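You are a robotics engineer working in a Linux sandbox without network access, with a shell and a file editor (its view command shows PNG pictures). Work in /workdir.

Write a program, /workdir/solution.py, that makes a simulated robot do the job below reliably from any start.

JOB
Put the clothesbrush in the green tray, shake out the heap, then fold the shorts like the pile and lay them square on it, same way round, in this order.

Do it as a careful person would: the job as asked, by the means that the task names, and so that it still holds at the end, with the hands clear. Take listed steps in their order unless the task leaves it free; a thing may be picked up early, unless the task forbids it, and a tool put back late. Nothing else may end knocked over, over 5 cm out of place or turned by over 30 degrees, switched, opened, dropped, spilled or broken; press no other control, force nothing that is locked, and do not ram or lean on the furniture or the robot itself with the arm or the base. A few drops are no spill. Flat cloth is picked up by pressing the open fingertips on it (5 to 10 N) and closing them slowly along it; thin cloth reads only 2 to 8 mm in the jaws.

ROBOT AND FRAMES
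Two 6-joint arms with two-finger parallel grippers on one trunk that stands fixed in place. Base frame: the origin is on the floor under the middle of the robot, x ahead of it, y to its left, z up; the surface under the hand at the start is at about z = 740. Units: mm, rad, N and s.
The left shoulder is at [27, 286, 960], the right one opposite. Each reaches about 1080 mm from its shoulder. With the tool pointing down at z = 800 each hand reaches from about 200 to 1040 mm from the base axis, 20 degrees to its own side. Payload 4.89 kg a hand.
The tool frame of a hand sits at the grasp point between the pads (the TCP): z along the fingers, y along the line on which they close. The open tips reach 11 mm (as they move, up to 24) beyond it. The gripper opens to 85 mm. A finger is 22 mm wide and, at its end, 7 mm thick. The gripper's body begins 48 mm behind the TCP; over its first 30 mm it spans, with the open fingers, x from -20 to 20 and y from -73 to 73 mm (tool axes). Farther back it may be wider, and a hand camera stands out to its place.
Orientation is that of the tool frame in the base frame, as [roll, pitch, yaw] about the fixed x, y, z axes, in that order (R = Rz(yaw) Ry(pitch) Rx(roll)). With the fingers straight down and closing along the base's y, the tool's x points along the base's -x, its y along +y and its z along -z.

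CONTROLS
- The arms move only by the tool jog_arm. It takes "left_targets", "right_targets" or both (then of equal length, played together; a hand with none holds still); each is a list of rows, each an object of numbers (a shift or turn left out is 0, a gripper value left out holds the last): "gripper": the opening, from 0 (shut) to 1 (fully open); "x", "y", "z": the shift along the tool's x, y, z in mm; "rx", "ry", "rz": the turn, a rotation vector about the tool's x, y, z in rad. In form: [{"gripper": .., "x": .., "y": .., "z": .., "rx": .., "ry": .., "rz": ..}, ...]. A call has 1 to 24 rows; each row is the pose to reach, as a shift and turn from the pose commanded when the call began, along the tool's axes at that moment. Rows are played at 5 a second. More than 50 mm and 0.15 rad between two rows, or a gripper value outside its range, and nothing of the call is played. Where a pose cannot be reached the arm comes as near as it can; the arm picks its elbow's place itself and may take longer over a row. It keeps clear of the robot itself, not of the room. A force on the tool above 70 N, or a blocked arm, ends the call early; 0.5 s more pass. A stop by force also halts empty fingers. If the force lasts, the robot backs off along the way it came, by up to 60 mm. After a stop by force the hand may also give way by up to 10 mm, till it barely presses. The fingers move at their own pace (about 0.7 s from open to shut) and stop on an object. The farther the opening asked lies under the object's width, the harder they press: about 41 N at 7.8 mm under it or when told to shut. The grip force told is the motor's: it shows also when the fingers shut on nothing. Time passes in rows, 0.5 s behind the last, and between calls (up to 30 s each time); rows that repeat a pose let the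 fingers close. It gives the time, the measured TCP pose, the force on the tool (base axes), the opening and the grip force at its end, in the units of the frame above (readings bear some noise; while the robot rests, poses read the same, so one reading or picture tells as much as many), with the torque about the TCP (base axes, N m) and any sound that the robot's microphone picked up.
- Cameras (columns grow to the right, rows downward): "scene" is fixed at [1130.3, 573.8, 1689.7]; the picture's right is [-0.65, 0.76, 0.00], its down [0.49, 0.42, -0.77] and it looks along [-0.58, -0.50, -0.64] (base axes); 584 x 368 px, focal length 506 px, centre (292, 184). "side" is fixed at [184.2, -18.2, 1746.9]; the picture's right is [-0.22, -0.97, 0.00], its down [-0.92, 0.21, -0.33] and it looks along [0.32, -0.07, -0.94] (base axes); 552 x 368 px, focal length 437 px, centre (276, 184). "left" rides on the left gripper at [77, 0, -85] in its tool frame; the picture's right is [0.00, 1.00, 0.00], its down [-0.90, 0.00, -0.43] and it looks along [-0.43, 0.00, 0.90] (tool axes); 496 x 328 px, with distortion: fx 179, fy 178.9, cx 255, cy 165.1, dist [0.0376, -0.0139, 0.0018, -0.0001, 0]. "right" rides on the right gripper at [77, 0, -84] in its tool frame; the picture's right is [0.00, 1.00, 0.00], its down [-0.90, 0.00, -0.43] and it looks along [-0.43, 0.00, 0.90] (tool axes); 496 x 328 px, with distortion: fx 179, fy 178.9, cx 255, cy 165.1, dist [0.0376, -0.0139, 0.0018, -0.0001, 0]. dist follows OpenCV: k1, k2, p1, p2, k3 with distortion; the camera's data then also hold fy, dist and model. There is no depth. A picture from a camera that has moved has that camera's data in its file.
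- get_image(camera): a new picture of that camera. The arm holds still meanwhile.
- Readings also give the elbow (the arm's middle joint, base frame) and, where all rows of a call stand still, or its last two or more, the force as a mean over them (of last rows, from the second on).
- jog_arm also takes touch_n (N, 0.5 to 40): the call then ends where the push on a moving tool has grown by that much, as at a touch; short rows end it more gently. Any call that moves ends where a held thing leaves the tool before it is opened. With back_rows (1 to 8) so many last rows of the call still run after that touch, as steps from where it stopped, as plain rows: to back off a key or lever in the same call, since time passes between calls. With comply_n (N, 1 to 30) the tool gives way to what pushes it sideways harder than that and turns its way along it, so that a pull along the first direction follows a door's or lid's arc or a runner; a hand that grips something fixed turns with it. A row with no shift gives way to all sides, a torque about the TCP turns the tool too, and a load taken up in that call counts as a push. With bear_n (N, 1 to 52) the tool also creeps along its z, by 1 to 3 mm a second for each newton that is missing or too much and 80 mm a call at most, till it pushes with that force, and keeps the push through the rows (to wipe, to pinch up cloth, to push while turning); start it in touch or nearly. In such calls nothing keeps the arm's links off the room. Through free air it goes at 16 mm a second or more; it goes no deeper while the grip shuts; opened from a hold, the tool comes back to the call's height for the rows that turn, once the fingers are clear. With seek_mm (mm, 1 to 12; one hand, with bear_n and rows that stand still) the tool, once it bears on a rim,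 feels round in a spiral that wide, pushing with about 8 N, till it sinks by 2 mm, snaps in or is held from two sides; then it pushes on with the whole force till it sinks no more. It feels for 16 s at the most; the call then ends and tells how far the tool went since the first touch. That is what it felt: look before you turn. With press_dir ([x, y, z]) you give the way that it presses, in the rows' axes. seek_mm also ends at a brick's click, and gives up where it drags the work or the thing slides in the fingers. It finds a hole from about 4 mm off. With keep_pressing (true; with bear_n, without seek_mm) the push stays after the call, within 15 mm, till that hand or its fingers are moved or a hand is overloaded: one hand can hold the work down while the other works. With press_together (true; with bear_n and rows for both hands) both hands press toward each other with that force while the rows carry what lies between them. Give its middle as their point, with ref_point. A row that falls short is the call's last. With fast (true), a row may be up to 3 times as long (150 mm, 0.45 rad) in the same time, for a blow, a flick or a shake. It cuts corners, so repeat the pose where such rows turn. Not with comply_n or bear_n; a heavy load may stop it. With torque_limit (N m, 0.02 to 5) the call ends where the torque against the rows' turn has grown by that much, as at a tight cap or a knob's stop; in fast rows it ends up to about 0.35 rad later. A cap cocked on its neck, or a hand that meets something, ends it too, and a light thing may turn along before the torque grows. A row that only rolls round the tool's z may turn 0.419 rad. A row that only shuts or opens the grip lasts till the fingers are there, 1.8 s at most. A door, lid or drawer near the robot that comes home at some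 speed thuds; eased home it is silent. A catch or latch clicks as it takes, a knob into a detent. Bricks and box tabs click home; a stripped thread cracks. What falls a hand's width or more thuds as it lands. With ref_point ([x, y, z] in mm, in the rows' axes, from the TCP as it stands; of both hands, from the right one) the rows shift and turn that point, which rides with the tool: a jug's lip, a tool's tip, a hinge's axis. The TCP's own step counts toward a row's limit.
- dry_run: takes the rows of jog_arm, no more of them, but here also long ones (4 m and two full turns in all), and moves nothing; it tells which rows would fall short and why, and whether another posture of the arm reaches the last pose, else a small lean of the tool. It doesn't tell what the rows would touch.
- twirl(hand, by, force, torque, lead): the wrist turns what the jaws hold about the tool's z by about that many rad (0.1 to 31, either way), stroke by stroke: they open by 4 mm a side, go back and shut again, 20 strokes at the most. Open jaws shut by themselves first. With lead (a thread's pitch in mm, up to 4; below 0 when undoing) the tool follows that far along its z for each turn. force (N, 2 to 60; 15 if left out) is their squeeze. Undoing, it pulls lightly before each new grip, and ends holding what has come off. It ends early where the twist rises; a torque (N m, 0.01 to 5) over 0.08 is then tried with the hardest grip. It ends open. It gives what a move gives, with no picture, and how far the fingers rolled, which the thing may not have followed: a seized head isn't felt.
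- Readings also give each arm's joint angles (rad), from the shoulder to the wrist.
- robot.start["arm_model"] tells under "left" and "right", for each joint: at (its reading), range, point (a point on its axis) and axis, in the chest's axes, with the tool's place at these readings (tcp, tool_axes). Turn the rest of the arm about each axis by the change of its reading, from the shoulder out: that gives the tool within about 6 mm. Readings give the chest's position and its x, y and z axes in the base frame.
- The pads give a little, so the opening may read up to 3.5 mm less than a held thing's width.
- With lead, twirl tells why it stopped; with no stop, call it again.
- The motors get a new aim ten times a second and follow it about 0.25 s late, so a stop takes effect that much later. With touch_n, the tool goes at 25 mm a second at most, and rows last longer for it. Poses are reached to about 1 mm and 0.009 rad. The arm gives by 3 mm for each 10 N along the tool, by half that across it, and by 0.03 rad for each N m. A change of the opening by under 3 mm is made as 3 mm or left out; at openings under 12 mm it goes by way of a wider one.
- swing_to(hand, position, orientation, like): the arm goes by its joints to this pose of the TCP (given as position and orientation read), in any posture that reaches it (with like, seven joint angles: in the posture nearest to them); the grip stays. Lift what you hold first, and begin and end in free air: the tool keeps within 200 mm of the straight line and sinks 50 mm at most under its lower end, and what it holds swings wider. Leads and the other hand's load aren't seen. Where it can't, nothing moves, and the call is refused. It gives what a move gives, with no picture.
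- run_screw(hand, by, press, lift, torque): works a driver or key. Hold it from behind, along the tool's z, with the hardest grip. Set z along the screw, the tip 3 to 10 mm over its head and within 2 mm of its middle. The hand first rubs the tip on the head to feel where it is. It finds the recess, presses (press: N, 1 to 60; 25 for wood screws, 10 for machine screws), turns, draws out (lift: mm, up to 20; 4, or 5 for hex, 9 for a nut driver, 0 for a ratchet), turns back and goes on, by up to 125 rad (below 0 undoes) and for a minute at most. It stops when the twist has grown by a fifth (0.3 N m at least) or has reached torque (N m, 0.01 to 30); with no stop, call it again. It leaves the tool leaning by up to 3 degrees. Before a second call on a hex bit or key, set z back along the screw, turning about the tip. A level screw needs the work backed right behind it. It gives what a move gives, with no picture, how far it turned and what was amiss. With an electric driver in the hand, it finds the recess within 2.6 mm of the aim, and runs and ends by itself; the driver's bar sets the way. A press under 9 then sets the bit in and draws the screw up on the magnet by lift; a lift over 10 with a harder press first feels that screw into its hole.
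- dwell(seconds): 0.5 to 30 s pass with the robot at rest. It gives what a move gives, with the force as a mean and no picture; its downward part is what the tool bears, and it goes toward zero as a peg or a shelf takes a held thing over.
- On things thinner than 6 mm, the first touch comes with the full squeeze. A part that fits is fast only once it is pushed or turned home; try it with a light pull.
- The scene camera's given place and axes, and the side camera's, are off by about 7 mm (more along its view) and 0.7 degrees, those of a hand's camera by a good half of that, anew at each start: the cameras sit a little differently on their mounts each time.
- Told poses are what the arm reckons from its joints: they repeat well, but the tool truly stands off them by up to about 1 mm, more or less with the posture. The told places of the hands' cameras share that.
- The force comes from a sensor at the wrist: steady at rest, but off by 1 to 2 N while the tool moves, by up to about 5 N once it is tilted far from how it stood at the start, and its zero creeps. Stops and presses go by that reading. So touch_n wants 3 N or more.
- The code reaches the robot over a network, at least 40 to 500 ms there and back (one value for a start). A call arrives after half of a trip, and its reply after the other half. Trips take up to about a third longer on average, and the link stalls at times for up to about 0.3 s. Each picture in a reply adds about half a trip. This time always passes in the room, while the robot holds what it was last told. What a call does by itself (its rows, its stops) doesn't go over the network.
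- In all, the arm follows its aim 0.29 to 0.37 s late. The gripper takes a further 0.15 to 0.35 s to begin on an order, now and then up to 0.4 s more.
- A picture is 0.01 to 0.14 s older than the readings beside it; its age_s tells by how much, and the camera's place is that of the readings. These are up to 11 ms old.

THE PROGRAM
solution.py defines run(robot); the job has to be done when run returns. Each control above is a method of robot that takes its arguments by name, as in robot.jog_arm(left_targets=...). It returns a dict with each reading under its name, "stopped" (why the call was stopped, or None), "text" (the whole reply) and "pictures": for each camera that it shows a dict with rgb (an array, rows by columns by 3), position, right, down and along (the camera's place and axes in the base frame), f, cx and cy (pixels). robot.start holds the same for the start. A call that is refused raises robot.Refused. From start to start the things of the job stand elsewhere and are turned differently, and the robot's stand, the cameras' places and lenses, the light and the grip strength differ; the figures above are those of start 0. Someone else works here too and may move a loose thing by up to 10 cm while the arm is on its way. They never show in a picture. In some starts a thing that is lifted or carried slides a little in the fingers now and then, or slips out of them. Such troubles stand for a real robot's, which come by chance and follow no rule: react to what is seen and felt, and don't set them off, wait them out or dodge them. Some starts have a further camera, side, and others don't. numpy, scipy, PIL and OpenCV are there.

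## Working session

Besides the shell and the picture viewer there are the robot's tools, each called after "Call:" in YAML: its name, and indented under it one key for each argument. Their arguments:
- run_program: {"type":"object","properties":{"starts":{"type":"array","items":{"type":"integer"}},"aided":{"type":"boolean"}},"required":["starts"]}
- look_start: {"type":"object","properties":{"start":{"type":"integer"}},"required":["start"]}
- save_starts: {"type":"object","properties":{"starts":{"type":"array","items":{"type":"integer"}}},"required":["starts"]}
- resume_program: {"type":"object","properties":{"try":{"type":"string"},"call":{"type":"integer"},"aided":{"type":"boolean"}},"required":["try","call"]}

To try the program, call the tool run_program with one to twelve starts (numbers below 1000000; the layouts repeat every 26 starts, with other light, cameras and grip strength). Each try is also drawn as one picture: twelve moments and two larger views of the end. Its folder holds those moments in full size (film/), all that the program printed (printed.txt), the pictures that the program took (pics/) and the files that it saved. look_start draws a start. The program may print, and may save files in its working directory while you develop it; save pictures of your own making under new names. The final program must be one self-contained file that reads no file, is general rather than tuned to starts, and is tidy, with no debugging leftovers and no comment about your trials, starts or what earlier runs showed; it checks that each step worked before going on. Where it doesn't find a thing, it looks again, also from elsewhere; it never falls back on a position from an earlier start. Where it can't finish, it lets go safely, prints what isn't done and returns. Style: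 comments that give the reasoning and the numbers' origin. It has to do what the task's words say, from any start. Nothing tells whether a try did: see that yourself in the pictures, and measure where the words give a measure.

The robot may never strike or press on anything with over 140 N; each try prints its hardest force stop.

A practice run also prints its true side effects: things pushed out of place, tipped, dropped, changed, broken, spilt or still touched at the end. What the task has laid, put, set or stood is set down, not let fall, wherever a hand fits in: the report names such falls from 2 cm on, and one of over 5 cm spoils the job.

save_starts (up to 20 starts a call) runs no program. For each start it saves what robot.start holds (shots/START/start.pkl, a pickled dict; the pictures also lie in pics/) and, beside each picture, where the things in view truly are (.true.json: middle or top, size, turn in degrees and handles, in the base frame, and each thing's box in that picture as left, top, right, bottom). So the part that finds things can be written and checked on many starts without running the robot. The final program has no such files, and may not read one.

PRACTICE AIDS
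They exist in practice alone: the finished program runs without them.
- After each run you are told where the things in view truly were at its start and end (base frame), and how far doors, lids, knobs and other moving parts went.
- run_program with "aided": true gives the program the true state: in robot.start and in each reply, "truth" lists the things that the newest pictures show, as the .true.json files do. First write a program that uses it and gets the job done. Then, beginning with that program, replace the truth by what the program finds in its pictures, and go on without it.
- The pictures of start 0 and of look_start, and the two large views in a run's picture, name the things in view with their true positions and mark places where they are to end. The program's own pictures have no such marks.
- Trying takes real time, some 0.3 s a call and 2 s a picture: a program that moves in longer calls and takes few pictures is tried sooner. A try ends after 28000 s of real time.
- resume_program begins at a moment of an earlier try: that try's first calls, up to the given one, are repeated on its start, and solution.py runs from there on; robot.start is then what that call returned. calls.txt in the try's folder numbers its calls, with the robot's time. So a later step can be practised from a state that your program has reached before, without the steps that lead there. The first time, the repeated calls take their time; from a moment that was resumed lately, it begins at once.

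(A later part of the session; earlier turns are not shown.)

```bash
cd /workdir; ls; ls runs | tail -5; ls dev; cat /tmp/var_e 2>/dev/null
```

```text
__pycache__
dev
pics
runs
shots
solution.py
start0
v
018_start4
019_start4
020_start4
021_start4
022_start4
base.py
build.sh
d_dev.py
d_res.py
d_var.py
e1.py
e2.py
e3.py
e4.py
e5.py
e6.py
e7.py
fake.py
fake_eyes.py
hv.py
key.py
kin.py
lg.sh
lr.sh
mv.py
old_p3_G.py
old_p3_trail.py
ov.py
p0_head.py
p1_arms.py
p2_sight.py
p3_job.py
pv.py
res.sh
seq.py
sheet.py
sheet2.py
show.py
stats.py
t_room.py
t_survey.py
t_tip.py
tools.py
vis.py
```

```bash
cd /workdir/dev; cat p0_head.py p1_arms.py
```

```text
"""Brush into the tray; shake out the shorts, fold them and lay them on the pile.

Lengths are in mm, angles in degrees unless a name says rad, forces in N.
"""
from contextlib import suppress

import cv2
import numpy as np
from scipy import ndimage
from scipy.optimize import minimize
from scipy.spatial.transform import Rotation

HANDS = ("left", "right")
SIDE = {"left": 1, "right": -1}
UP = np.array([0.0, 0.0, 1.0])
TABLE_Z = 740.0  # from the task


class Trouble(Exception):
    """A step did not work; the caller may clear up and try again."""


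class Slipped(Trouble):
    """What a hand carried has left its fingers."""


# ---------------------------------------------------------------- geometry

def unit(v):
    return np.asarray(v, float) / max(np.linalg.norm(v), 1e-9)


def level(p, z=0.0):
    return np.array([p[0], p[1], z], float)


def bearing(v):
    return np.degrees(np.arctan2(v[1], v[0]))


def toward(angle):
    return np.array([np.cos(np.radians(angle)), np.sin(np.radians(angle)), 0.0])


def turn(axis, angle):
    return Rotation.from_rotvec(unit(axis) * np.radians(angle)).as_matrix()


def wrap(angle, period=360.0):
    return (angle + period / 2) % period - period / 2


def other(hand):
    return HANDS[hand == "left"]


class Place:
    """A level frame: u runs away from the robot, v to its left."""

    def __init__(self, origin, angle):
        self.origin, self.angle = level(origin), float(angle)
        self.u, self.v = toward(angle), toward(angle + 90)

    def at(self, u, v, z=0.0):
        return self.origin + np.multiply.outer(u, self.u) + np.multiply.outer(v, self.v) + z * UP

    def local(self, points):
        return (np.asarray(points)[..., :2] - self.origin[:2]) @ np.array([self.u[:2], self.v[:2]]).T


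# -------------------------------------------------------------------- arms

# Link sizes as robot.start["arm_model"] gives them.
BASE = {h: np.array([60.0, 420.0 * SIDE[h], 960.0]) for h in HANDS}
UPPER_ARM, FOREARM, WRIST_ASIDE, WRIST_AHEAD, HAND_LENGTH = 425.0, 392.0, 127.0, 100.0, 242.0
STRETCH = 803.0  # shoulder to wrist with the elbow still 20 degrees from straight
TUCK = 170.0  # with the wrist any nearer to the base's axis, the elbow folds onto its stop
CAMERA = np.array([77.0, 0.0, -85.0])  # in the tool frame, from the task
JAW_WIDTH = 85.0
HAND_DOWN = np.diag([-1.0, 1.0, -1.0])

# Longest shift (mm) and turn (rad) of a row; rows play five a second.
SLOW, STEADY, BRISK, FLICK = (25, 0.10), (45, 0.14), (80, 0.33), (140, 0.42)


def radial(hand, p):
    return np.linalg.norm(level(p) - level(BASE[hand]))


def arm_plane(hand, p):
    """Bearing of the arm's plane when its wrist stands over p."""
    d = level(p) - level(BASE[hand])
    return bearing(d) + SIDE[hand] * np.degrees(np.arcsin(WRIST_ASIDE / max(np.linalg.norm(d), 150)))


def pose_from(hand, p, rot):
    """A pose is position, lean (a level vector, in degrees) and roll from the arm's plane.

    Roll is nearly the last joint's angle, so straight lines between such poses never wind
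    the wrist through its stop.
    """
    z = rot[:, 2]
    lean = unit(level(z))[:2] * np.degrees(np.arccos(np.clip(-z[2], -1, 1)))
    rest = rotation_of(hand, np.r_[p, lean, 0.0]).T @ rot
    return np.r_[p, lean, -bearing(rest[:, 0])]


def rotation_of(hand, pose):
    lean = turn([pose[4], -pose[3], 0], np.hypot(pose[3], pose[4]))
    return lean @ turn(UP, arm_plane(hand, pose) + pose[5]) @ HAND_DOWN


def tool_down(camera_side, tilt=0.0):
    """Fingers down, the camera toward that bearing; tilt leans the hand over to that side."""
    return turn(toward(camera_side + 90), tilt) @ turn(UP, camera_side - 180) @ HAND_DOWN


def posture(hand, p, rot):
    """The arm's joints (elbow up) for a tool pose, its stretch and its last joint's angle."""
    wrist = p - HAND_LENGTH * rot[:, 2]
    ahead = toward(arm_plane(hand, wrist))
    inward = SIDE[hand] * np.cross(ahead, UP)
    link = unit(SIDE[hand] * np.cross(inward, rot[:, 2]))
    knuckle = wrist - WRIST_AHEAD * link
    end = knuckle - WRIST_ASIDE * inward
    out, up = (end - BASE[hand]) @ ahead, end[2] - BASE[hand][2]
    stretch = np.hypot(out, up)
    cosine = (UPPER_ARM**2 + stretch**2 - FOREARM**2) / (2 * UPPER_ARM * stretch)
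    rise = np.arctan2(up, out) + np.arccos(np.clip(cosine, -1, 1))
    elbow = BASE[hand] + UPPER_ARM * (np.cos(rise) * ahead + np.sin(rise) * UP)
    return dict(elbow=elbow, end=end, knuckle=knuckle, wrist=wrist, inward=inward, link=link,
                stretch=stretch, out=out, twist=np.degrees(np.arccos(np.clip(-link @ rot[:, 0], -1, 1))))


def body(hand, p, rot, gap):
    """The arm as rows of balls (x, y, z, radius): links first, the last 21 are the hand."""
    j = posture(hand, p, rot)
    x, y, z = rot.T
    aside = 138 * j["inward"]
    parts = [(BASE[hand] + aside, j["elbow"] + aside, 62, 9), (j["elbow"] + aside, j["elbow"], 60, 3),
             (j["elbow"], j["end"], 48, 10), (j["end"] - 30 * j["inward"], j["knuckle"], 46, 5),
             (j["knuckle"] - 30 * j["link"], j["wrist"], 46, 5),
             (j["wrist"] - 30 * z, p - 100 * z, 44, 6), (p - 95 * z + 40 * x, p + rot @ CAMERA, 28, 3)]
    parts += [(p - 70 * z + s * (30 + gap / 3) * y, p + 8 * z + s * (4 + gap / 2) * y, 13, 6) for s in (-1, 1)]
    return np.vstack([np.c_[np.linspace(a, b, n), np.full(n, r)] for a, b, r, n in parts])


def room_between(a, b):
    return (np.linalg.norm(a[:, None, :3] - b[None, :, :3], axis=2) - a[:, None, 3] - b[None, :, 3]).min()


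def within_reach(hand, pose):
    """The pose itself, or leaned outward or inward just enough for the arm to get there."""
    ahead = unit(level(pose) - level(BASE[hand]))[:2] * (1 if radial(hand, pose) > 550 else -1)
    for more in range(0, 100, 2):
        leaned = pose + np.r_[0, 0, 0, more * ahead, 0]
        j = posture(hand, pose[:3], rotation_of(hand, leaned))
        if j["stretch"] <= STRETCH and j["out"] >= TUCK:
            return leaned
    raise Trouble(f"the {hand} hand cannot reach {pose[:3].round()}")


class Arms:
    def __init__(self, robot):
        self.robot, self.now = robot, robot.start

    def position(self, hand):
        return np.array(self.now[hand + "_position"], float)

    def rotation(self, hand):
        return Rotation.from_euler("xyz", self.now[hand + "_orientation"]).as_matrix()

    def pose(self, hand):
        return pose_from(hand, self.position(hand), self.rotation(hand))

    def shifted(self, hand, by):
        return pose_from(hand, self.position(hand) + by, self.rotation(hand))

    def gap(self, hand):
        return self.now[hand + "_finger_gap"]

    def body(self, hand):
        return body(hand, self.position(hand), self.rotation(hand), self.gap(hand))

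    def call(self, **arguments):
        """One jog_arm call. True if it ended at the touch that was asked for."""
        try:
            self.now = self.robot.jog_arm(**arguments)
        except self.robot.Refused as refusal:
            raise Trouble(f"a move was refused: {refusal}")
        stopped = self.now["stopped"]
        if stopped and "left the tool" in stopped:
            raise Slipped(stopped)
        if stopped and not ("touch_n" in arguments and "as much as was asked" in stopped):
            raise Trouble(stopped)
        return bool(stopped)

    def path(self, ways, paces):
        """Rows for both hands through their waypoints, checked for reach and for room."""
        ways = {h: [self.pose(h)] + [within_reach(h, q) for q in np.atleast_2d(w)] for h, w in ways.items()}
        rows = {h: [] for h in ways}
        for k in range(1, max(map(len, ways.values()))):
            pace = paces[min(k, len(paces)) - 1]
            legs = {h: (w[min(k, len(w)) - 1], w[min(k, len(w) - 1)]) for h, w in ways.items()}
            count = 1
            for h, (a, b) in legs.items():
                turns = Rotation.from_matrix([rotation_of(h, within_reach(h, q)) for q in np.linspace(a, b, 7)])
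                count = max(count, np.linalg.norm(b[:3] - a[:3]) / pace[0],
                            6 * (turns[:-1].inv() * turns[1:]).magnitude().max() / pace[1])
            for h, (a, b) in legs.items():
                poses = [within_reach(h, q) for q in np.linspace(a, b, int(np.ceil(count)) + 1)[1:]]
                rows[h] += [(q[:3], rotation_of(h, q)) for q in poses]
        least = min(15, room_between(*map(self.body, HANDS)) - 2)
        for k in range(len(next(iter(rows.values())))):
            bodies = [body(h, *rows[h][k], self.gap(h)) if h in rows else self.body(h) for h in HANDS]
            if room_between(*bodies) < least:
                raise Trouble(f"the arms would meet near {bodies[0][-1, :3].round()} {bodies[1][-1, :3].round()}")
        return rows

    def move(self, *paces, grip=None, touch=None, **ways):
        """Each named hand goes through its pose or poses. True if it ended at a touch.

        There is a pace for each leg; the last one holds for the rest.
        """
        rows = self.path(ways, paces)
        options = {"touch_n": touch} if touch else {"fast": True} if max(paces)[0] > 50 else {}
        if paces[-1][0] > 50:  # the arm trails its rows: let it arrive before anything is read
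            rows = {h: r + r[-1:] for h, r in rows.items()}
        total = len(next(iter(rows.values())))
        for part in np.array_split(np.arange(total), -(-total // 24)):
            targets = {h + "_targets": [self.row(h, *rows[h][k]) for k in part] for h in rows}
            for h, width in (grip or {}).items():
                targets[h + "_targets"][0]["gripper"] = width / JAW_WIDTH
            grip = None
            if self.call(**targets, **options):
                return True
            for h in rows:
                if np.linalg.norm(self.position(h) - rows[h][part[-1]][0]) > 25:
                    raise Trouble(f"the {h} hand fell short of {rows[h][part[-1]][0].round()}")
        return False

    def row(self, hand, p, rot):
        axes = self.rotation(hand).T
        values = np.r_[axes @ (p - self.position(hand)), Rotation.from_matrix(axes @ rot).as_rotvec()]
        return dict(zip(("x", "y", "z", "rx", "ry", "rz"), map(float, values)))

    def grip(self, hands, width):
        self.call(**{h + "_targets": [{"gripper": width / JAW_WIDTH}] for h in hands})

    def parked(self, hand):
        """Beside the table's near edge, out of the other hand's way and of its view."""
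        return np.r_[380, 470 * SIDE[hand], 1180, 0, 0, 0]
```

```bash
cd /workdir/dev; cat p2_sight.py
```

```text
# ------------------------------------------------------------------- sight

# Outlines (u, v) about each thing's middle, measured in pictures from above.
PILE = np.array([(-137, -155), (135, -153), (136, 120), (115, 133), (-52, 150), (-55, 62),
                 (-90, 40), (-137, 37)], float)
HALF = np.array([(0, 0), (300, 0), (480, 35), (480, 310), (300, 295), (200, 265), (100, 225), (45, 195), (0, 195)], float) - (283, 150)
TRAY = np.array([(-85, -50), (85, -50), (85, 50), (-85, 50)], float)
BRUSH = np.array([(-60, -20), (60, -20), (60, 20), (-60, 20)], float)
PILE_Z, TRAY_RIM_Z, BRUSH_TOP_Z = TABLE_Z + 41, TABLE_Z + 22, TABLE_Z + 34
# What the open gripper hides of the left half of its own picture, in focal lengths from the centre.
FINGERS = np.array([(-0.31, 0.14), (-0.56, 0.14), (-0.72, 0.40), (-1.15, 0.55), (-1.6, 1.0), (0.05, 1.0),
                    (0.05, 0.68), (-0.48, 0.68), (-0.31, 0.38)])


class View:
    """A picture from a hand camera, as colour maps that can be read at points in the room.

    Colours are logarithms of red/green and blue/green, less those of the table's wood, which
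    takes out brightness, shadows and the camera's cast. On that scale the cloth is at
    (-0.40, 0.53), the floor at (-0.10, 0.25), the tray at (-0.79, -0.14) and the brush between
    (0.22, -0.10) and, where it gleams, (0.05, 0.15).
    """

    def __init__(self, picture, arm=None, wood=None):
        self.picture = picture
        self.eye = np.array(picture["position"], float)
        light = np.log(cv2.GaussianBlur(picture["rgb"].astype(np.float32), (0, 0), 0.7) + 4)
        colour = light[..., ::2] - light[..., 1:2]
        self.clear = self.unhidden(arm)
        self.wood = self.wood_colour(colour) if wood is None else wood
        red, blue = np.moveaxis(colour - self.wood, 2, 0)
        wooden = np.clip(1.4 - np.hypot(red, blue) / 0.14, 0, 1)
        # The floor under the table takes on the wood's colour, but is less than half as bright.
        lit = light[..., 1] - np.percentile(light[..., 1][wooden * self.clear >= (wooden * self.clear).max()], 60)
        self.maps = {"cloth": np.clip(np.minimum((blue - red) / 0.93, blue / 0.4), 0, 1),
                     "tray": np.clip(-(red + 0.75 * blue) / 0.8, 0, 1),
                     "brush": np.clip((red + 0.75 * blue) / 0.13, 0, 1),
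                     "wood": wooden * np.clip(1.1 + lit / 0.8, 0, 1)}
        # Seen from the side the cloth is in its own shade: less blue, but far darker than the walls.
        self.maps["hanging"] = self.maps["cloth"] * (light[..., 1] < np.percentile(light[..., 1], 80) - 0.45)

    def pixels(self, points):
        c = self.picture
        d = np.asarray(points, float) - self.eye
        depth = np.maximum(d @ c["along"], 1e-3)
        a, b = d @ c["right"] / depth, d @ c["down"] / depth
        k1, k2, p1, p2, k3 = c.get("dist", (0,) * 5)
        r = np.minimum(a * a + b * b, 3.2)  # the lens model holds only to the picture's corners
        gain = 1 + r * (k1 + r * (k2 + r * k3))
        a, b = a * gain + 2 * p1 * a * b + p2 * (r + 2 * a * a), b * gain + p1 * (r + 2 * b * b) + 2 * p2 * a * b
        return np.clip(np.stack([a * c["f"] + c["cx"], b * c.get("fy", c["f"]) + c["cy"]], -1), -9e3, 9e3)

    def unhidden(self, arm):
        c = self.picture
        clear = np.zeros(c["rgb"].shape[:2], np.float32)
        clear[2:-2, 2:-2] = 1
        for s in (1, -1):
            cv2.fillPoly(clear, [np.int32(FINGERS * [s, 1] * c["f"] + [c["cx"], c["cy"]])], 0)
        for ball in () if arm is None else arm:
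            if (ball[:3] - self.eye) @ c["along"] > 1.5 * ball[3]:
                shell = ball[:3] + 1.5 * ball[3] * np.r_[np.eye(3), -np.eye(3)]
                cv2.fillConvexPoly(clear, cv2.convexHull(np.int32(self.pixels(shell))), 0)
        return clear

    def wood_colour(self, colour):
        """Wood is the warmest colour that fills much of the ground in front of the robot."""
        points = Place([0, 0], 0).at(*np.mgrid[450:1050:10, -450:350:10], TABLE_Z)
        found = self.read(colour, points)[self.read(self.clear, points) > 0.99]
        warmth = found[:, 0] - found[:, 1]
        return np.median(found[abs(warmth - np.percentile(warmth, 70)) < 0.12], axis=0)

    def read(self, image, points):
        at = self.pixels(points).astype(np.float32)
        found = cv2.remap(image, at.reshape(-1, at.shape[-2], 2), None, cv2.INTER_LINEAR)
        return found.reshape(at.shape[:-1] + image.shape[2:])


def shows(views, kind, points):
    """How much the points look like that kind (0 to 1), and whether any view sees them.

    Views count by how squarely they look down, since slanting ones smear what stands high.
    """
    total = weight = 0
    for view in views:
        d = view.eye - points
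        w = (view.read(view.clear, points) > 0.99) * (d[..., 2] / np.linalg.norm(d, axis=-1)) ** 8
        total, weight = total + w * view.read(view.maps[kind], points), weight + w
    return (total / np.maximum(weight, 1e-12)).astype(np.float32), weight > 0


def rim_of(outline, spacing=6.0):
    """Evenly spaced points on an anticlockwise outline, and their outward normals."""
    points, normals = [], []
    for a, b in zip(outline, np.roll(outline, -1, axis=0)):
        count = max(int(np.linalg.norm(b - a) / spacing), 1)
        points += [a + (b - a) * (k + 0.5) / count for k in range(count)]
        normals += [unit([b[1] - a[1], a[0] - b[0]])] * count
    return np.array(points), np.array(normals)


def inside(outline, points, margin=0.0):
    """Which of the points (u, v) lie in the outline, grown by the margin."""
    low = outline.min(0) - abs(margin) - 4
    image = np.zeros(np.int32(np.ptp(outline, axis=0) + 2 * abs(margin) + 9)[::-1], np.uint8)
    corners = [np.int32(np.round(outline - low))]
    cv2.fillPoly(image, corners, 1)
    if margin:
        cv2.polylines(image, corners, True, int(margin > 0), int(2 * abs(margin)))
    cell = np.clip(np.int32(np.round(points - low)), 0, np.array(image.shape[::-1]) - 1)
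    return image[cell[..., 1], cell[..., 0]] > 0


def contrast(views, kind, outline, z, place, band):
    """Mean step of the colour across an outline laid at the place, where both sides are seen."""
    points, normals = rim_of(outline)
    across = points + np.multiply.outer([-1, -0.4, 0.4, 1], band * normals)
    value, seen = shows(views, kind, place.at(across[..., 0], across[..., 1], z))
    return float(((value[:2].mean(0) - value[2:].mean(0)) * seen.all(0)).mean())


def find(views, kind, outline, z, near, radius, angles, allowed=None):
    """Where a flat shape of that colour lies at height z: its place and its contrast (0 to 1)."""
    size = np.linalg.norm(outline, axis=1).max()
    step = max(size / 35, 3.0)
    cells = np.arange(-radius - size, radius + size, step)
    points = Place(near, 0).at(*np.meshgrid(cells, cells, indexing="ij"), z)
    value, seen = shows(views, kind, points)
    if allowed is not None:
        value *= allowed(points)
    reach = np.arange(-int(size / step) - 5, int(size / step) + 6) * step
    patch = Place([0, 0], 0).at(*np.meshgrid(reach, reach, indexing="ij"))
    best = (-np.inf,)
    for angle in angles:
        local = Place([0, 0], angle).local(patch)
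        core = inside(outline, local)
        ring = inside(outline, local, 4 * step) & ~core
        kernel = np.float32(core / core.sum() - ring / ring.sum())
        score = cv2.filter2D(value, -1, kernel, borderType=cv2.BORDER_CONSTANT)
        score[np.linalg.norm(points[..., :2] - near[:2], axis=-1) > radius] = -1
        cell = np.unravel_index(score.argmax(), score.shape)
        if score[cell] > best[0]:
            best = score[cell], np.r_[points[cell][:2], angle]
    # A band two pixels wide on each side spans the blur of an edge.
    band = 2 * min(np.linalg.norm(v.eye - level(best[1], z)) / v.picture["f"] for v in views) + 1
    fit = minimize(lambda q: -contrast(views, kind, outline, z, Place(q, q[2]), band), best[1],
                   method="Nelder-Mead",
                   options=dict(initial_simplex=best[1] + np.r_[np.zeros((1, 3)), np.diag([4, 4, 250 / size])],
                                xatol=0.3, fatol=1e-3))
    return Place(fit.x, fit.x[2]), float(best[0])


def find_table(views, pile):
    """The table as a place on its near edge in front of the pile, and v of its left edge."""
    def step_in_wood(points, outward):
        across = points + np.multiply.outer([-14, -6, 6, 14], outward)[:, None]
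        wood, seen = shows(views, "wood", across)
        bare = seen.all(0) & (shows(views, "cloth", across)[0].max(0) < 0.7)
        return ((wood[:2].mean(0) - wood[2:].mean(0)) * bare).mean()

    along = np.arange(-450.0, 450, 10)
    edges = [Place(pile.at(-back, 0), pile.angle + skew) for back in range(150, 330, 4) for skew in range(-12, 13)]
    table = max(edges, key=lambda e: step_in_wood(e.at(0 * along, along, TABLE_Z), -e.u))
    along = np.arange(0.0, 780, 10)
    left = max(range(250, 900, 4), key=lambda v: step_in_wood(table.at(along, 0 * along + v, TABLE_Z), table.v))
    return table, float(left)


def cloth_patch(views, near, radius, z, allowed):
    """Points, 3 mm apart, of the largest piece of cloth in the allowed part of a square."""
    cells = np.arange(-radius, radius, 3.0)
    points = Place(near, 0).at(*np.meshgrid(cells, cells, indexing="ij"), z)
    mask = np.uint8((shows(views, "cloth", points)[0] > 0.58) & allowed(points))
    mask = cv2.morphologyEx(mask, cv2.MORPH_CLOSE, np.ones((3, 3), np.uint8))
    mask = cv2.morphologyEx(mask, cv2.MORPH_OPEN, np.ones((3, 3), np.uint8))
    count, labels, stats, _ = cv2.connectedComponentsWithStats(mask)
    if count < 2 or stats[1:, cv2.CC_STAT_AREA].max() < 300:  # less than a palm's worth
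        raise Trouble("the shorts are not in view")
    return points[labels == 1 + stats[1:, cv2.CC_STAT_AREA].argmax()]


def outermost(patch, direction):
    """The patch's farthest point that way, and the direction from it into the cloth."""
    far = patch @ direction
    away = np.linalg.norm(patch - patch[far.argmax()], axis=1)
    tip = patch[(far > far.max() - 3) & (away < 20)].mean(0)
    return tip, unit(patch[away < 60].mean(0) - tip)


def lowest_tip(views, place, depths, heights):
    """Carve away what any view shows to be air under a holding hand; the tip of what is left.

    Gives the height of the tip and the middle of the cloth just above it.
    """
    u, v, z = np.meshgrid(depths, np.arange(-200.0, 201, 4), heights, indexing="ij")
    points = place.at(u, v) + z[..., None] * UP
    solid, witnesses = True, 0
    for view in views:
        seen = view.read(view.clear, points) > 0.99
        solid &= ~seen | (view.read(view.maps["hanging"], points) > 0.45)
        witnesses += seen
    labels, count = ndimage.label(solid & (witnesses >= min(len(views), 2)))
    sizes = np.bincount(labels.ravel())[1:]
    if count == 0 or sizes.max() < 150:
        raise Trouble("nothing is seen to hang from the hand")
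    cloth = points[labels == 1 + sizes.argmax()]
    bottom = cloth[:, 2].min()
    tip = cloth[cloth[:, 2].argmin()]
    for _ in range(2):
        tip = cloth[(cloth[:, 2] < bottom + 14) & (np.linalg.norm(cloth - tip, axis=1) < 40)].mean(0)
    return level(tip, bottom)
```

```bash
cd /workdir/dev; cat p3_job.py
```

```text
# --------------------------------------------------------------------- job

WAIST, LENGTH, CREASE = 390.0, 480.0, 283.0
HIGH = np.array([720.0, 0.0, 1660.0])
SWING = 28


def across(closing, freedom=0):
    """The camera's bearings for jaws that close along a bearing, give or take the freedom."""
    return [closing + change + side for change in sorted(range(-freedom, freedom + 1, 10), key=abs) for side in (90, -90)]


def together(steps):
    """A list of {hand: pose} as {hand: list of poses}."""
    return {h: [step[h] for step in steps] for h in steps[0]}


class Job:
    def __init__(self, robot):
        self.robot, self.arms = robot, Arms(robot)
        self.wood = {}

    # ---- looking

    def look(self, hand):
        picture = self.robot.get_image(camera=hand)["pictures"][hand]
        view = View(picture, self.arms.body(other(hand)), self.wood.get(hand))
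        self.wood[hand] = view.wood
        return view

    def lookout(self, hand, target, height):
        """A pose whose camera has the target in the clear part of its picture, from steeply above."""
        side = arm_plane(hand, target) + 180
        for tilt in range(0, 65, 3):
            rot = tool_down(side, tilt)
            p = target + height * (0.14 * rot[:, 0] - rot[:, 2]) - rot @ CAMERA
            if posture(hand, p, rot)["stretch"] <= STRETCH:
                break
        return pose_from(hand, p, rot)

    def look_at(self, hand, target, height, clear=True):
        ways = {hand: self.lookout(hand, target, height)}
        if clear:
            ways[other(hand)] = self.arms.parked(other(hand))
        self.arms.move(BRISK, grip={h: JAW_WIDTH for h in ways}, **ways)
        return self.look(hand)

    def on_table(self, points, margin=0.0):
        u, v = np.moveaxis(self.table.local(points), -1, 0)
        return (u > margin) & (u < 780 - margin) & (v < self.left_edge - margin) & (v > self.left_edge - 1150)

    def off_pile(self, points):
        return self.on_table(points, -150) & ~inside(PILE, self.pile.local(points), 22)

    def survey(self):
        self.arms.move(BRISK, grip={h: JAW_WIDTH for h in HANDS},
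                       left=pose_from("left", np.array([560, 240, 1300.0]), tool_down(180, -6)),
                       right=pose_from("right", np.array([670, -240, 1260.0]), tool_down(180, 2)))
        views = [self.look(h) for h in HANDS]
        self.pile, score = find(views, "cloth", PILE, PILE_Z - 3, np.array([600.0, 0, 0]), 450, range(-72, 73, 6))
        self.table, self.left_edge = find_table(views, self.pile)
        log('pile', self.pile.origin, self.pile.angle, score, 'table', self.table.origin, self.table.angle, self.left_edge)
        self.strip = (175 + self.left_edge) / 2
        return views

    # ---- gripping

    def grip_turn(self, hand, point, sides, aside=None, lean=0):
        """The tool's rotation for a grip with the camera toward one of those bearings, the earlier the better.

        The hand leans only about the closing line, so that both fingertips land together.
        """
        best = (np.inf, None)
        for side in sides:
            for tilt in range(-40, 41, 5):
                rot = tool_down(side, tilt)
                j = posture(hand, point + 40 * UP, rot)
                cost = abs(tilt - lean) + 0.7 * abs(wrap(side - sides[0], 180)) + 0.1 * j["twist"]
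                if j["stretch"] > STRETCH or j["out"] < TUCK or j["twist"] > 160 or cost > best[0]:
                    continue
                if aside is not None:
                    cost += 2 * max(0, 45 - room_between(body(hand, point + 40 * UP, rot, 60), aside))
                best = min(best, (cost, rot), key=lambda b: b[0])
        if best[1] is None:
            raise Trouble(f"the {hand} hand cannot grip at {point.round()}")
        return best[1]

    def pinch(self, grips, width, slack=0, shut=0):
        """Press the open fingertips on the cloth and close them along it. grips: {hand: (point, rotation)}."""
        self.arms.move(BRISK, STEADY, grip={h: width for h in grips},
                       **{h: [pose_from(h, p + z * UP, rot) for z in (110 + slack, 33 + slack)] for h, (p, rot) in grips.items()})
        for hand, (_, rot) in grips.items():
            self.close_along(hand, width, shut, slack)

    def close_along(self, hand, width, shut, slack=0):
        widths = [width] * (4 + slack // 4) + list(np.linspace(width, shut, VAR.get('rows', 4) + 1)[1:])
        try:
            self.arms.call(**{hand + "_targets": [{"gripper": float(w / JAW_WIDTH)} for w in widths]},
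                           bear_n=VAR.get('bear', 7), press_dir=[float(c) for c in -self.arms.rotation(hand)[2]])
        except Slipped:
            self.arms.grip([hand], shut)
        say(self, 'pinched ' + hand)

    def tighten(self, pull, rise=0):
        """Draw the hands apart until the cloth between them pulls that hard; their distance then."""
        line = unit(level(self.arms.position("left") - self.arms.position("right")))
        for step in range(10):
            self.arms.move(SLOW, **{h: self.arms.shifted(h, 2.5 * SIDE[h] * line + rise * (step == 0) * UP) for h in HANDS})
            tension = min(-SIDE[h] * line @ self.arms.now[h + "_contact_force"] for h in HANDS)
            if tension > pull:
                break
        span = np.linalg.norm(self.arms.position("left") - self.arms.position("right"))
        say(self, 'tight %d %.0f' % (step, span))
        return span

    def let_go(self, hands, width=45, away=None):
        self.arms.grip(hands, width)
        self.arms.move(STEADY, **{h: self.arms.shifted(h, 110 * unit(UP - self.arms.rotation(h)[:, 2])) for h in hands})

    def shake(self, hands, stroke):
        self.arms.move(FLICK, **{h: [self.arms.shifted(h, k * stroke) for k in (1, 1, 0, 0, 1, 1, 0)] for h in hands})

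    # ---- the brush

    def find_thing(self, views, kind, near, radius):
        outline, z = {"brush": (BRUSH, BRUSH_TOP_Z - 2), "tray": (TRAY, TRAY_RIM_Z)}[kind]
        place, score = find(views, kind, outline, z, near, radius, range(-90, 90, 12), lambda p: self.on_table(p, 10))
        log(kind, place.origin, place.angle, score); truth(self, {'brush': 'clothesbrush', 'tray': 'green tray'}[kind])
        if score < 0.25:
            raise Trouble(f"the {kind} is not in view")
        return place

    def move_brush(self, brush, tray):
        for _ in range(3):
            p = level(brush.origin, TABLE_Z + 29)
            rot = self.grip_turn("right", p, across(brush.angle + 90))
            self.arms.move(BRISK, right=pose_from("right", p + 90 * UP, rot))
            brush = self.find_thing([self.look("right")], "brush", p, 130)
            if np.linalg.norm(brush.origin - level(p)) < 12:
                break
        p = level(brush.origin, TABLE_Z + 29)
        self.arms.move(STEADY, right=[pose_from("right", p + z * UP, rot) for z in (45, 0)])
        self.arms.grip(["right"], 25)
        say(self, 'brush')
        if not 30 < self.arms.gap("right") < 48:
            raise Trouble("the brush is not in the jaws")
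        tilt = np.degrees(np.arcsin(rot[2, 0]))
        put = min((pose_from("right", level(tray.origin, p[2] + 4), tool_down(tray.angle + a, -tilt)) for a in (0, 180)), key=lambda o: abs(o[5]))
        self.arms.move(STEADY, right=[self.arms.shifted("right", 62 * UP), put + np.r_[58 * UP, 0, 0, 0]])
        view = self.look("right")
        log('hover contrast', contrast([view], 'tray', TRAY, TRAY_RIM_Z, tray, 5))
        self.arms.move(STEADY, right=put + np.r_[22 * UP, 0, 0, 0])
        log('touch', self.arms.move(SLOW, touch=5, right=put - np.r_[8 * UP, 0, 0, 0])); say(self, 'put')
        self.let_go(["right"], 58)

    def tidy_brush(self, views):
        for _ in range(4):
            brush, tray = (self.find_thing(views, kind, self.table.at(350, 0), 700) for kind in ("brush", "tray"))
            tray = self.find_thing([self.look_at("right", level(tray.origin, TRAY_RIM_Z), 300)], "tray", tray.origin, 150)
            try:
                self.move_brush(brush, tray)
                view = self.look_at("right", level(tray.origin, TRAY_RIM_Z), 300)
                brush, tray = (self.find_thing([view], kind, tray.origin, 150) for kind in ("brush", "tray"))
                if inside(TRAY, tray.local(brush.at(*BRUSH.T)), 3).all():
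                    return
            except Trouble as trouble:
                log('TROUBLE', trouble)
                self.let_go(["right"], JAW_WIDTH)
            views = self.survey()

    # ---- shaking out

    def pick_up_heap(self):
        view = self.look_at("left", self.table.at(280, self.strip, TABLE_Z), 520)
        patch = cloth_patch([view], self.table.at(280, self.strip), 450, TABLE_Z + 12, self.off_pile)
        tips = [outermost(patch, toward(a)) for a in range(0, 360, 10)]
        tips = [t for t in tips if self.on_table(t[0] + 45 * t[1], 40)]
        tip, inward = min(tips, key=lambda t: (np.linalg.norm(patch - t[0], axis=1) < 80).sum())
        log('heap tip', tip, inward); truth(self)
        point = level(tip + 45 * inward, TABLE_Z)
        rot = self.grip_turn("left", point, across(bearing(inward), 90), self.arms.body("right"))
        self.pinch({"left": (point, rot)}, 60, 40)
        rise = [self.arms.shifted("left", 150 * UP + 0.15 * level(patch.mean(0) - point)),
                np.r_[level(patch.mean(0), 1300), 40, 0, -80], self.wheel("left", 180)]
        self.arms.move(STEADY, BRISK, left=rise, right=[self.arms.pose("right"), self.watch("right", 0, 1170, 330)])
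        self.shake(["left"], -110 * UP)

    def wheel(self, hand, angle, radius=0.0, hub=None):
        """A level hand on an upright wheel across the robot's front: 0 is its bottom, 180 its top."""
        a = np.radians(angle)
        p = level(HIGH, HIGH[2] if hub is None else hub) + radius * np.array([0, SIDE[hand] * np.sin(a), -np.cos(a)])
        ahead = toward(arm_plane(hand, p))
        return np.r_[p, np.interp(angle, [0, 90, 180], [85, 70, 92]) * ahead[:2], -SIDE[hand] * min(angle, 150)]

    def watch(self, hand, swing, z, distance):
        """The hand's camera at height z, looking level at what hangs from the other hand."""
        way = arm_plane(hand, HIGH) + swing
        rot = tool_down(way + 180, 70)
        return pose_from(hand, level(HIGH, z) - distance * toward(way) - rot @ CAMERA, rot)

    def hanging_tip(self, hand):
        """Where the lowest tip of the shorts comes to rest under the other hand."""
        plumb = Place(HIGH, arm_plane(hand, HIGH))
        heights = np.arange(880.0, 1500, 3)
        tip = lowest_tip([self.look(hand)], plumb, [0.0], heights)
        self.arms.move(BRISK, **{hand: self.watch(hand, -SWING, tip[2], 310)})
        slant = Place(HIGH, plumb.angle - SWING)
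        for _ in range(6):
            view = self.look(hand)
            last, tip = tip, lowest_tip([view], slant, [0.0], heights)
            log('  settle', self.arms.now['t'], tip, low(self))
            if np.linalg.norm(tip - last) < 7:
                break
        views = [view]
        for swing in (SWING, 0):
            self.arms.move(BRISK, **{hand: self.watch(hand, swing, tip[2], 310)})
            views.append(self.look(hand))
        tip = lowest_tip(views, plumb, np.arange(-180.0, 181, 4), heights[abs(heights - tip[2] - 40) < 100])
        log('  tip', self.arms.now['t'], tip, low(self)); truth(self)
        return tip

    def take_lowest(self, hand):
        """Grip the lowest tip of what hangs from the other hand; how far below that it is."""
        for _ in range(3):
            tip = self.hanging_tip(hand)
            way = arm_plane(hand, tip)
            rot = tool_down(way + 180, 88)
            point = tip + 15 * UP + 3 * toward(way)
            self.arms.move(BRISK, STEADY, **{hand: [pose_from(hand, point - d * toward(way), rot) for d in (120, 0)]})
            self.arms.grip([hand], 0)
            say(self, 'took ' + hand)
            if self.arms.gap(hand) > 0.5:
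                return np.linalg.norm(self.arms.position(other(hand)) - point)
            self.arms.grip([hand], JAW_WIDTH)
            self.arms.move(STEADY, BRISK, **{hand: [self.arms.shifted(hand, -100 * toward(way)), self.watch(hand, 0, tip[2], 330)]})
        raise Trouble("the hanging tip was missed")

    def turn_wheel(self, taker, span, angles, last_hub):
        hub = np.interp(angles, [0, angles[-1]], [HIGH[2] - span / 2, last_hub])
        self.arms.move(BRISK, **together([{h: self.wheel(h, a if h == taker else 180 - a, 0.42 * span, z) for h in HANDS}
                                          for a, z in zip(angles, hub)]))

    def find_hem_corners(self):
        self.pick_up_heap()
        taker = "right"
        for count in range(5):
            span = self.take_lowest(taker)
            log('span', span)
            if span > 655 and count > 0:
                self.turn_wheel(taker, span, [20, 55, 90], 1380)
                return
            self.turn_wheel(taker, span, [20, 55, 90, 115], 1240)
            holder, taker = taker, other(taker)
            self.arms.grip([taker], JAW_WIDTH)
            self.arms.move(BRISK, **{holder: [self.arms.pose(holder), self.wheel(holder, 180, hub=1330)],
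                                     taker: [self.arms.shifted(taker, -90 * self.arms.rotation(taker)[:, 2]), self.watch(taker, 0, 1050, 380)]})
            self.arms.move(STEADY, **{holder: self.wheel(holder, 180)})
            if count > 0:
                self.shake([holder], -110 * UP)
        raise Trouble("the hem's corners were not found")

    def pair(self, place, u, z, half, lean=30, pitch=0, v=0):
        """Both hands on a line across the place, leaning apart, jaws closing across the hanging cloth."""
        return {h: pose_from(h, place.at(u, v + SIDE[h] * half, z),
                             turn(place.v, -pitch) @ tool_down(place.angle + 90 * SIDE[h], lean)) for h in HANDS}

    def lay_by_hems(self):
        v = min(np.arange(0.0, self.left_edge - 280, 10),
                key=lambda v: max(radial("right", self.table.at(460, v - 180)), radial("left", self.table.at(460, v + 180)), 920) - 0.1 * v)
        lane = Place(self.table.at(0, v), self.table.angle)
        self.arms.move(BRISK, **self.pair(lane, 300, TABLE_Z + 600, 280))
        self.shake(HANDS, 120 * lane.u + 40 * UP)
        self.arms.move(STEADY, **together([self.pair(lane, 490, TABLE_Z + z, 285) for z in (520, 440)]))
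        self.arms.move(STEADY, **self.pair(lane, 490, TABLE_Z + 505, 285))
        spy(self, 'hem hold')
        path = [(450, 455), (270, 270), (80, 90)]
        self.arms.move(STEADY, **together([self.pair(lane, u, TABLE_Z + z, 285) for u, z in path]))
        self.let_go(HANDS, 60)
        return lane

    def waist_corners(self, lane, view):
        patch = cloth_patch([view], lane.at(300, 0), 450, TABLE_Z + 4, self.off_pile)
        along = lane.u
        self.patch = patch
        for _ in range(2):
            aside = np.cross(UP, along)
            corners = {h: outermost(patch, unit(along + 0.8 * SIDE[h] * aside))[0] for h in HANDS}
            along = np.cross(unit(corners["left"] - corners["right"]), UP)
        log('waist', corners['left'], corners['right'], np.linalg.norm(corners["left"] - corners["right"])); truth(self)
        return corners, Place((corners["left"] + corners["right"]) / 2, bearing(along))

    def spread(self, corners, waist):
        start = self.table.at(0, VAR['v0'])
        end = next(p for p in self.table.at(470, np.arange(VAR['v0'], -200, -10.0)) if radial("right", p) < 975)
        lane = Place(start, bearing(end - start))
        du, dv, width = VAR['single']
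        points = {h: level(corners[h] - du * waist.u - SIDE[h] * dv * waist.v, TABLE_Z) for h in HANDS}
        self.pinch({h: (points[h], self.grip_turn(h, points[h], across(waist.angle, 40))) for h in HANDS}, width)
        half = min(np.linalg.norm(points["left"] - points["right"]) / 2 - 12, 160)
        edge = Place(start, self.table.angle)
        self.arms.move(STEADY, BRISK, **together([{h: self.arms.shifted(h, 100 * UP - 40 * lane.u) for h in HANDS},
                                                 self.pair(edge, 200, TABLE_Z + 590, half, v=-60)]))
        self.arms.move(SLOW, touch=5, **self.pair(edge, 200, TABLE_Z + 590, 190, v=-60))
        half = np.linalg.norm(self.arms.position("left") - self.arms.position("right")) / 2 - 8
        say(self, 'stretched %.0f' % half)
        self.shake(HANDS, 120 * edge.u + 40 * UP)
        spy(self, 'waist hold')
        far = np.linalg.norm(end - start)
        self.arms.move(BRISK, BRISK, STEADY, **together(
            [self.pair(edge, -80, TABLE_Z + 570, half, 25, -20), self.pair(edge, -80, TABLE_Z + 130, half, 25, -35),
             self.pair(lane, 20, TABLE_Z + 100, half, 25, -30), self.pair(lane, far - 110, TABLE_Z + 90, half, 25, 0),
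             self.pair(lane, far - 25, TABLE_Z + 40, half, 25, 0)]))
        log('hands mid', (self.arms.position("left") + self.arms.position("right")) / 2)
        self.let_go(HANDS, 50)
        return lane

    # ---- folding

    def leg_gap(self, view, waist, length):
        """The bare gap between the legs at that length from the waist: its middle and its width."""
        v = np.arange(-110.0, 111, 2)
        points = waist.at(-length + np.arange(-10.0, 11, 5)[:, None], v[None], TABLE_Z + 4)
        labels, count = ndimage.label(shows([view], "cloth", points)[0].mean(0) < 0.5)
        runs = [v[labels == k] for k in range(1, count + 1) if k not in labels[[0, -1]]]
        if not runs:
            raise Trouble("the legs do not lie side by side")
        run = min(runs, key=lambda r: abs(r.mean()))
        return waist.at(-length, run.mean(), TABLE_Z), np.ptp(run) + 2

    def swing_round(self, half, middle, z, angle, lean):
        """Lift a line that is held right hand far, left hand near, and turn it to lie across the robot's front."""
        right, left = self.arms.position("right"), self.arms.position("left")
        here, first = (right + left) / 2, angle + wrap(bearing(left - right) - 90 - angle)
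        last = self.pair(Place(middle, angle), 0, z, half, lean)
        steps = [{h: self.arms.shifted(h, 110 * UP) for h in HANDS}]
        for k in np.linspace(0, 1, 5)[1:]:
            place = Place(here + (middle - here) * k, first + (angle - first) * k)
            steps.append({h: np.r_[place.at(0, SIDE[h] * half, np.interp(k, [0, 0.5], [here[2] + 110, z])),
                                   steps[0][h][3:] + k * (last[h][3:] - steps[0][h][3:])] for h in HANDS})
        self.arms.move(STEADY, **steps[0]); say(self, 'lifted')
        self.arms.move(STEADY, **together(steps[1:])); say(self, 'swung')

    def fold_lengthwise(self, waist, view):
        local = waist.local(self.patch)
        waist = Place(waist.at(local[abs(local[:, 1]) < 15, 0].max(), 0), waist.angle)
        between, gap = self.leg_gap(view, waist, VAR['length'])
        points = {"right": level(waist.at(-VAR['inset'], 0), TABLE_Z), "left": between}
        line = bearing(points["left"] - points["right"])
        log('gap', between, gap, 'A', points["right"])
        rot = self.grip_turn("left", between, [line])
        if VAR['left'] is not None:
            self.pinch({"left": (between, rot)}, JAW_WIDTH, shut=JAW_WIDTH - gap + VAR['left'])
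            self.arms.grip(["left"], self.arms.gap("left") + 4)
            with suppress(Slipped):
                self.arms.move(STEADY, left=self.arms.shifted("left", 22 * UP))
            self.arms.grip(["left"], VAR['second'])
            self.arms.move(STEADY, left=pose_from("left", between + 30 * UP, rot))
            self.close_along("left", VAR['second'], 0)
        else:
            self.pinch({"left": (between, rot)}, JAW_WIDTH)
        self.pinch({"right": (points["right"], self.grip_turn("right", points["right"], line + 180 + np.r_[0, -10, -20]))}, VAR['bite'])
        half = self.tighten(VAR['pull'], 12) / 2
        v = next(v for v in np.arange(265.0, 150, -5) if v < 230 or radial("right", self.table.at(310, v)) < 945)
        lane = Place(self.table.at(0, v - CREASE + VAR['inset'] + half), self.table.angle)
        self.swing_round(half, lane.at(170, 0), TABLE_Z + 400, lane.angle, VAR['lean'])
        if VAR['shake']: self.shake(HANDS, 100 * self.table.u + 30 * UP)
        spy(self, 'ridge hold'); self.robot.get_image(camera='side')
        pitch = -VAR['pitch']
        path = [(-70, 380, -15), (-70, 140, -35), (30, 115, -35), (220, 95, pitch), (315, 58, pitch)]
        steps = [self.pair(lane, u, TABLE_Z + z, half, VAR['lean'], p) for u, z, p in path]
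        steps[-1]["left"][2] -= 20
        steps[-1]["right"][2] += 14
        self.arms.move(BRISK, BRISK, STEADY, **together(steps))
        say(self, 'laid half')
        self.let_go(HANDS, 36)
        return Place(lane.at(330, 0) + (CREASE - VAR['inset'] - half) * lane.v, lane.angle + 90)

    def find_half(self, near):
        view = self.look_at("left", level(near.at(0, 150), TABLE_Z), 450)
        patch = near.local(cloth_patch([view], near.at(60, 150), 350, TABLE_Z + 6, self.off_pile))
        hems = [patch[abs(patch[:, 1] - v) < 4, 0].max() for v in range(40, 281, 20) if (abs(patch[:, 1] - v) < 4).any()]
        u = np.percentile(hems, 75) - (LENGTH - CREASE)
        band = patch[abs(patch[:, 0] - u) < 14, 1]
        log('half', np.array(hems), 'crease', u, 'sides', band.min(), band.max()); truth(self, place=near)
        return Place(near.at(np.clip(u, -25, 25), band.min()), near.angle), np.ptp(band)

    def stack(self, crease, width):
        points = {"right": crease.at(0, 18, TABLE_Z + 3), "left": crease.at(0, width - 20, TABLE_Z + 3)}
        self.pinch({h: (points[h], self.grip_turn(h, points[h], [crease.angle + 90 * SIDE[h]], lean=10)) for h in HANDS}, VAR['bite2'])
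        half = self.tighten(VAR['pull2'], 12) / 2
        v = -155 + 18 + half
        self.swing_round(half, self.pile.at(-60, v), PILE_Z + 340, self.pile.angle, VAR['lean2'])
        spy(self, 'crease hold', self.pile)
        pitch = -VAR['pitch2']
        self.arms.move(STEADY, **together([self.pair(self.pile, u, PILE_Z + z, half, VAR['lean2'], k * pitch, v) for u, z, k in VAR['path']]))
        say(self, 'laid on pile')
        self.let_go(HANDS, 36)


def run(robot):
    job = Job(robot)
    start_dev(job)
    try:
        script(job)
    except Exception:
        import traceback
        log(traceback.format_exc())
```

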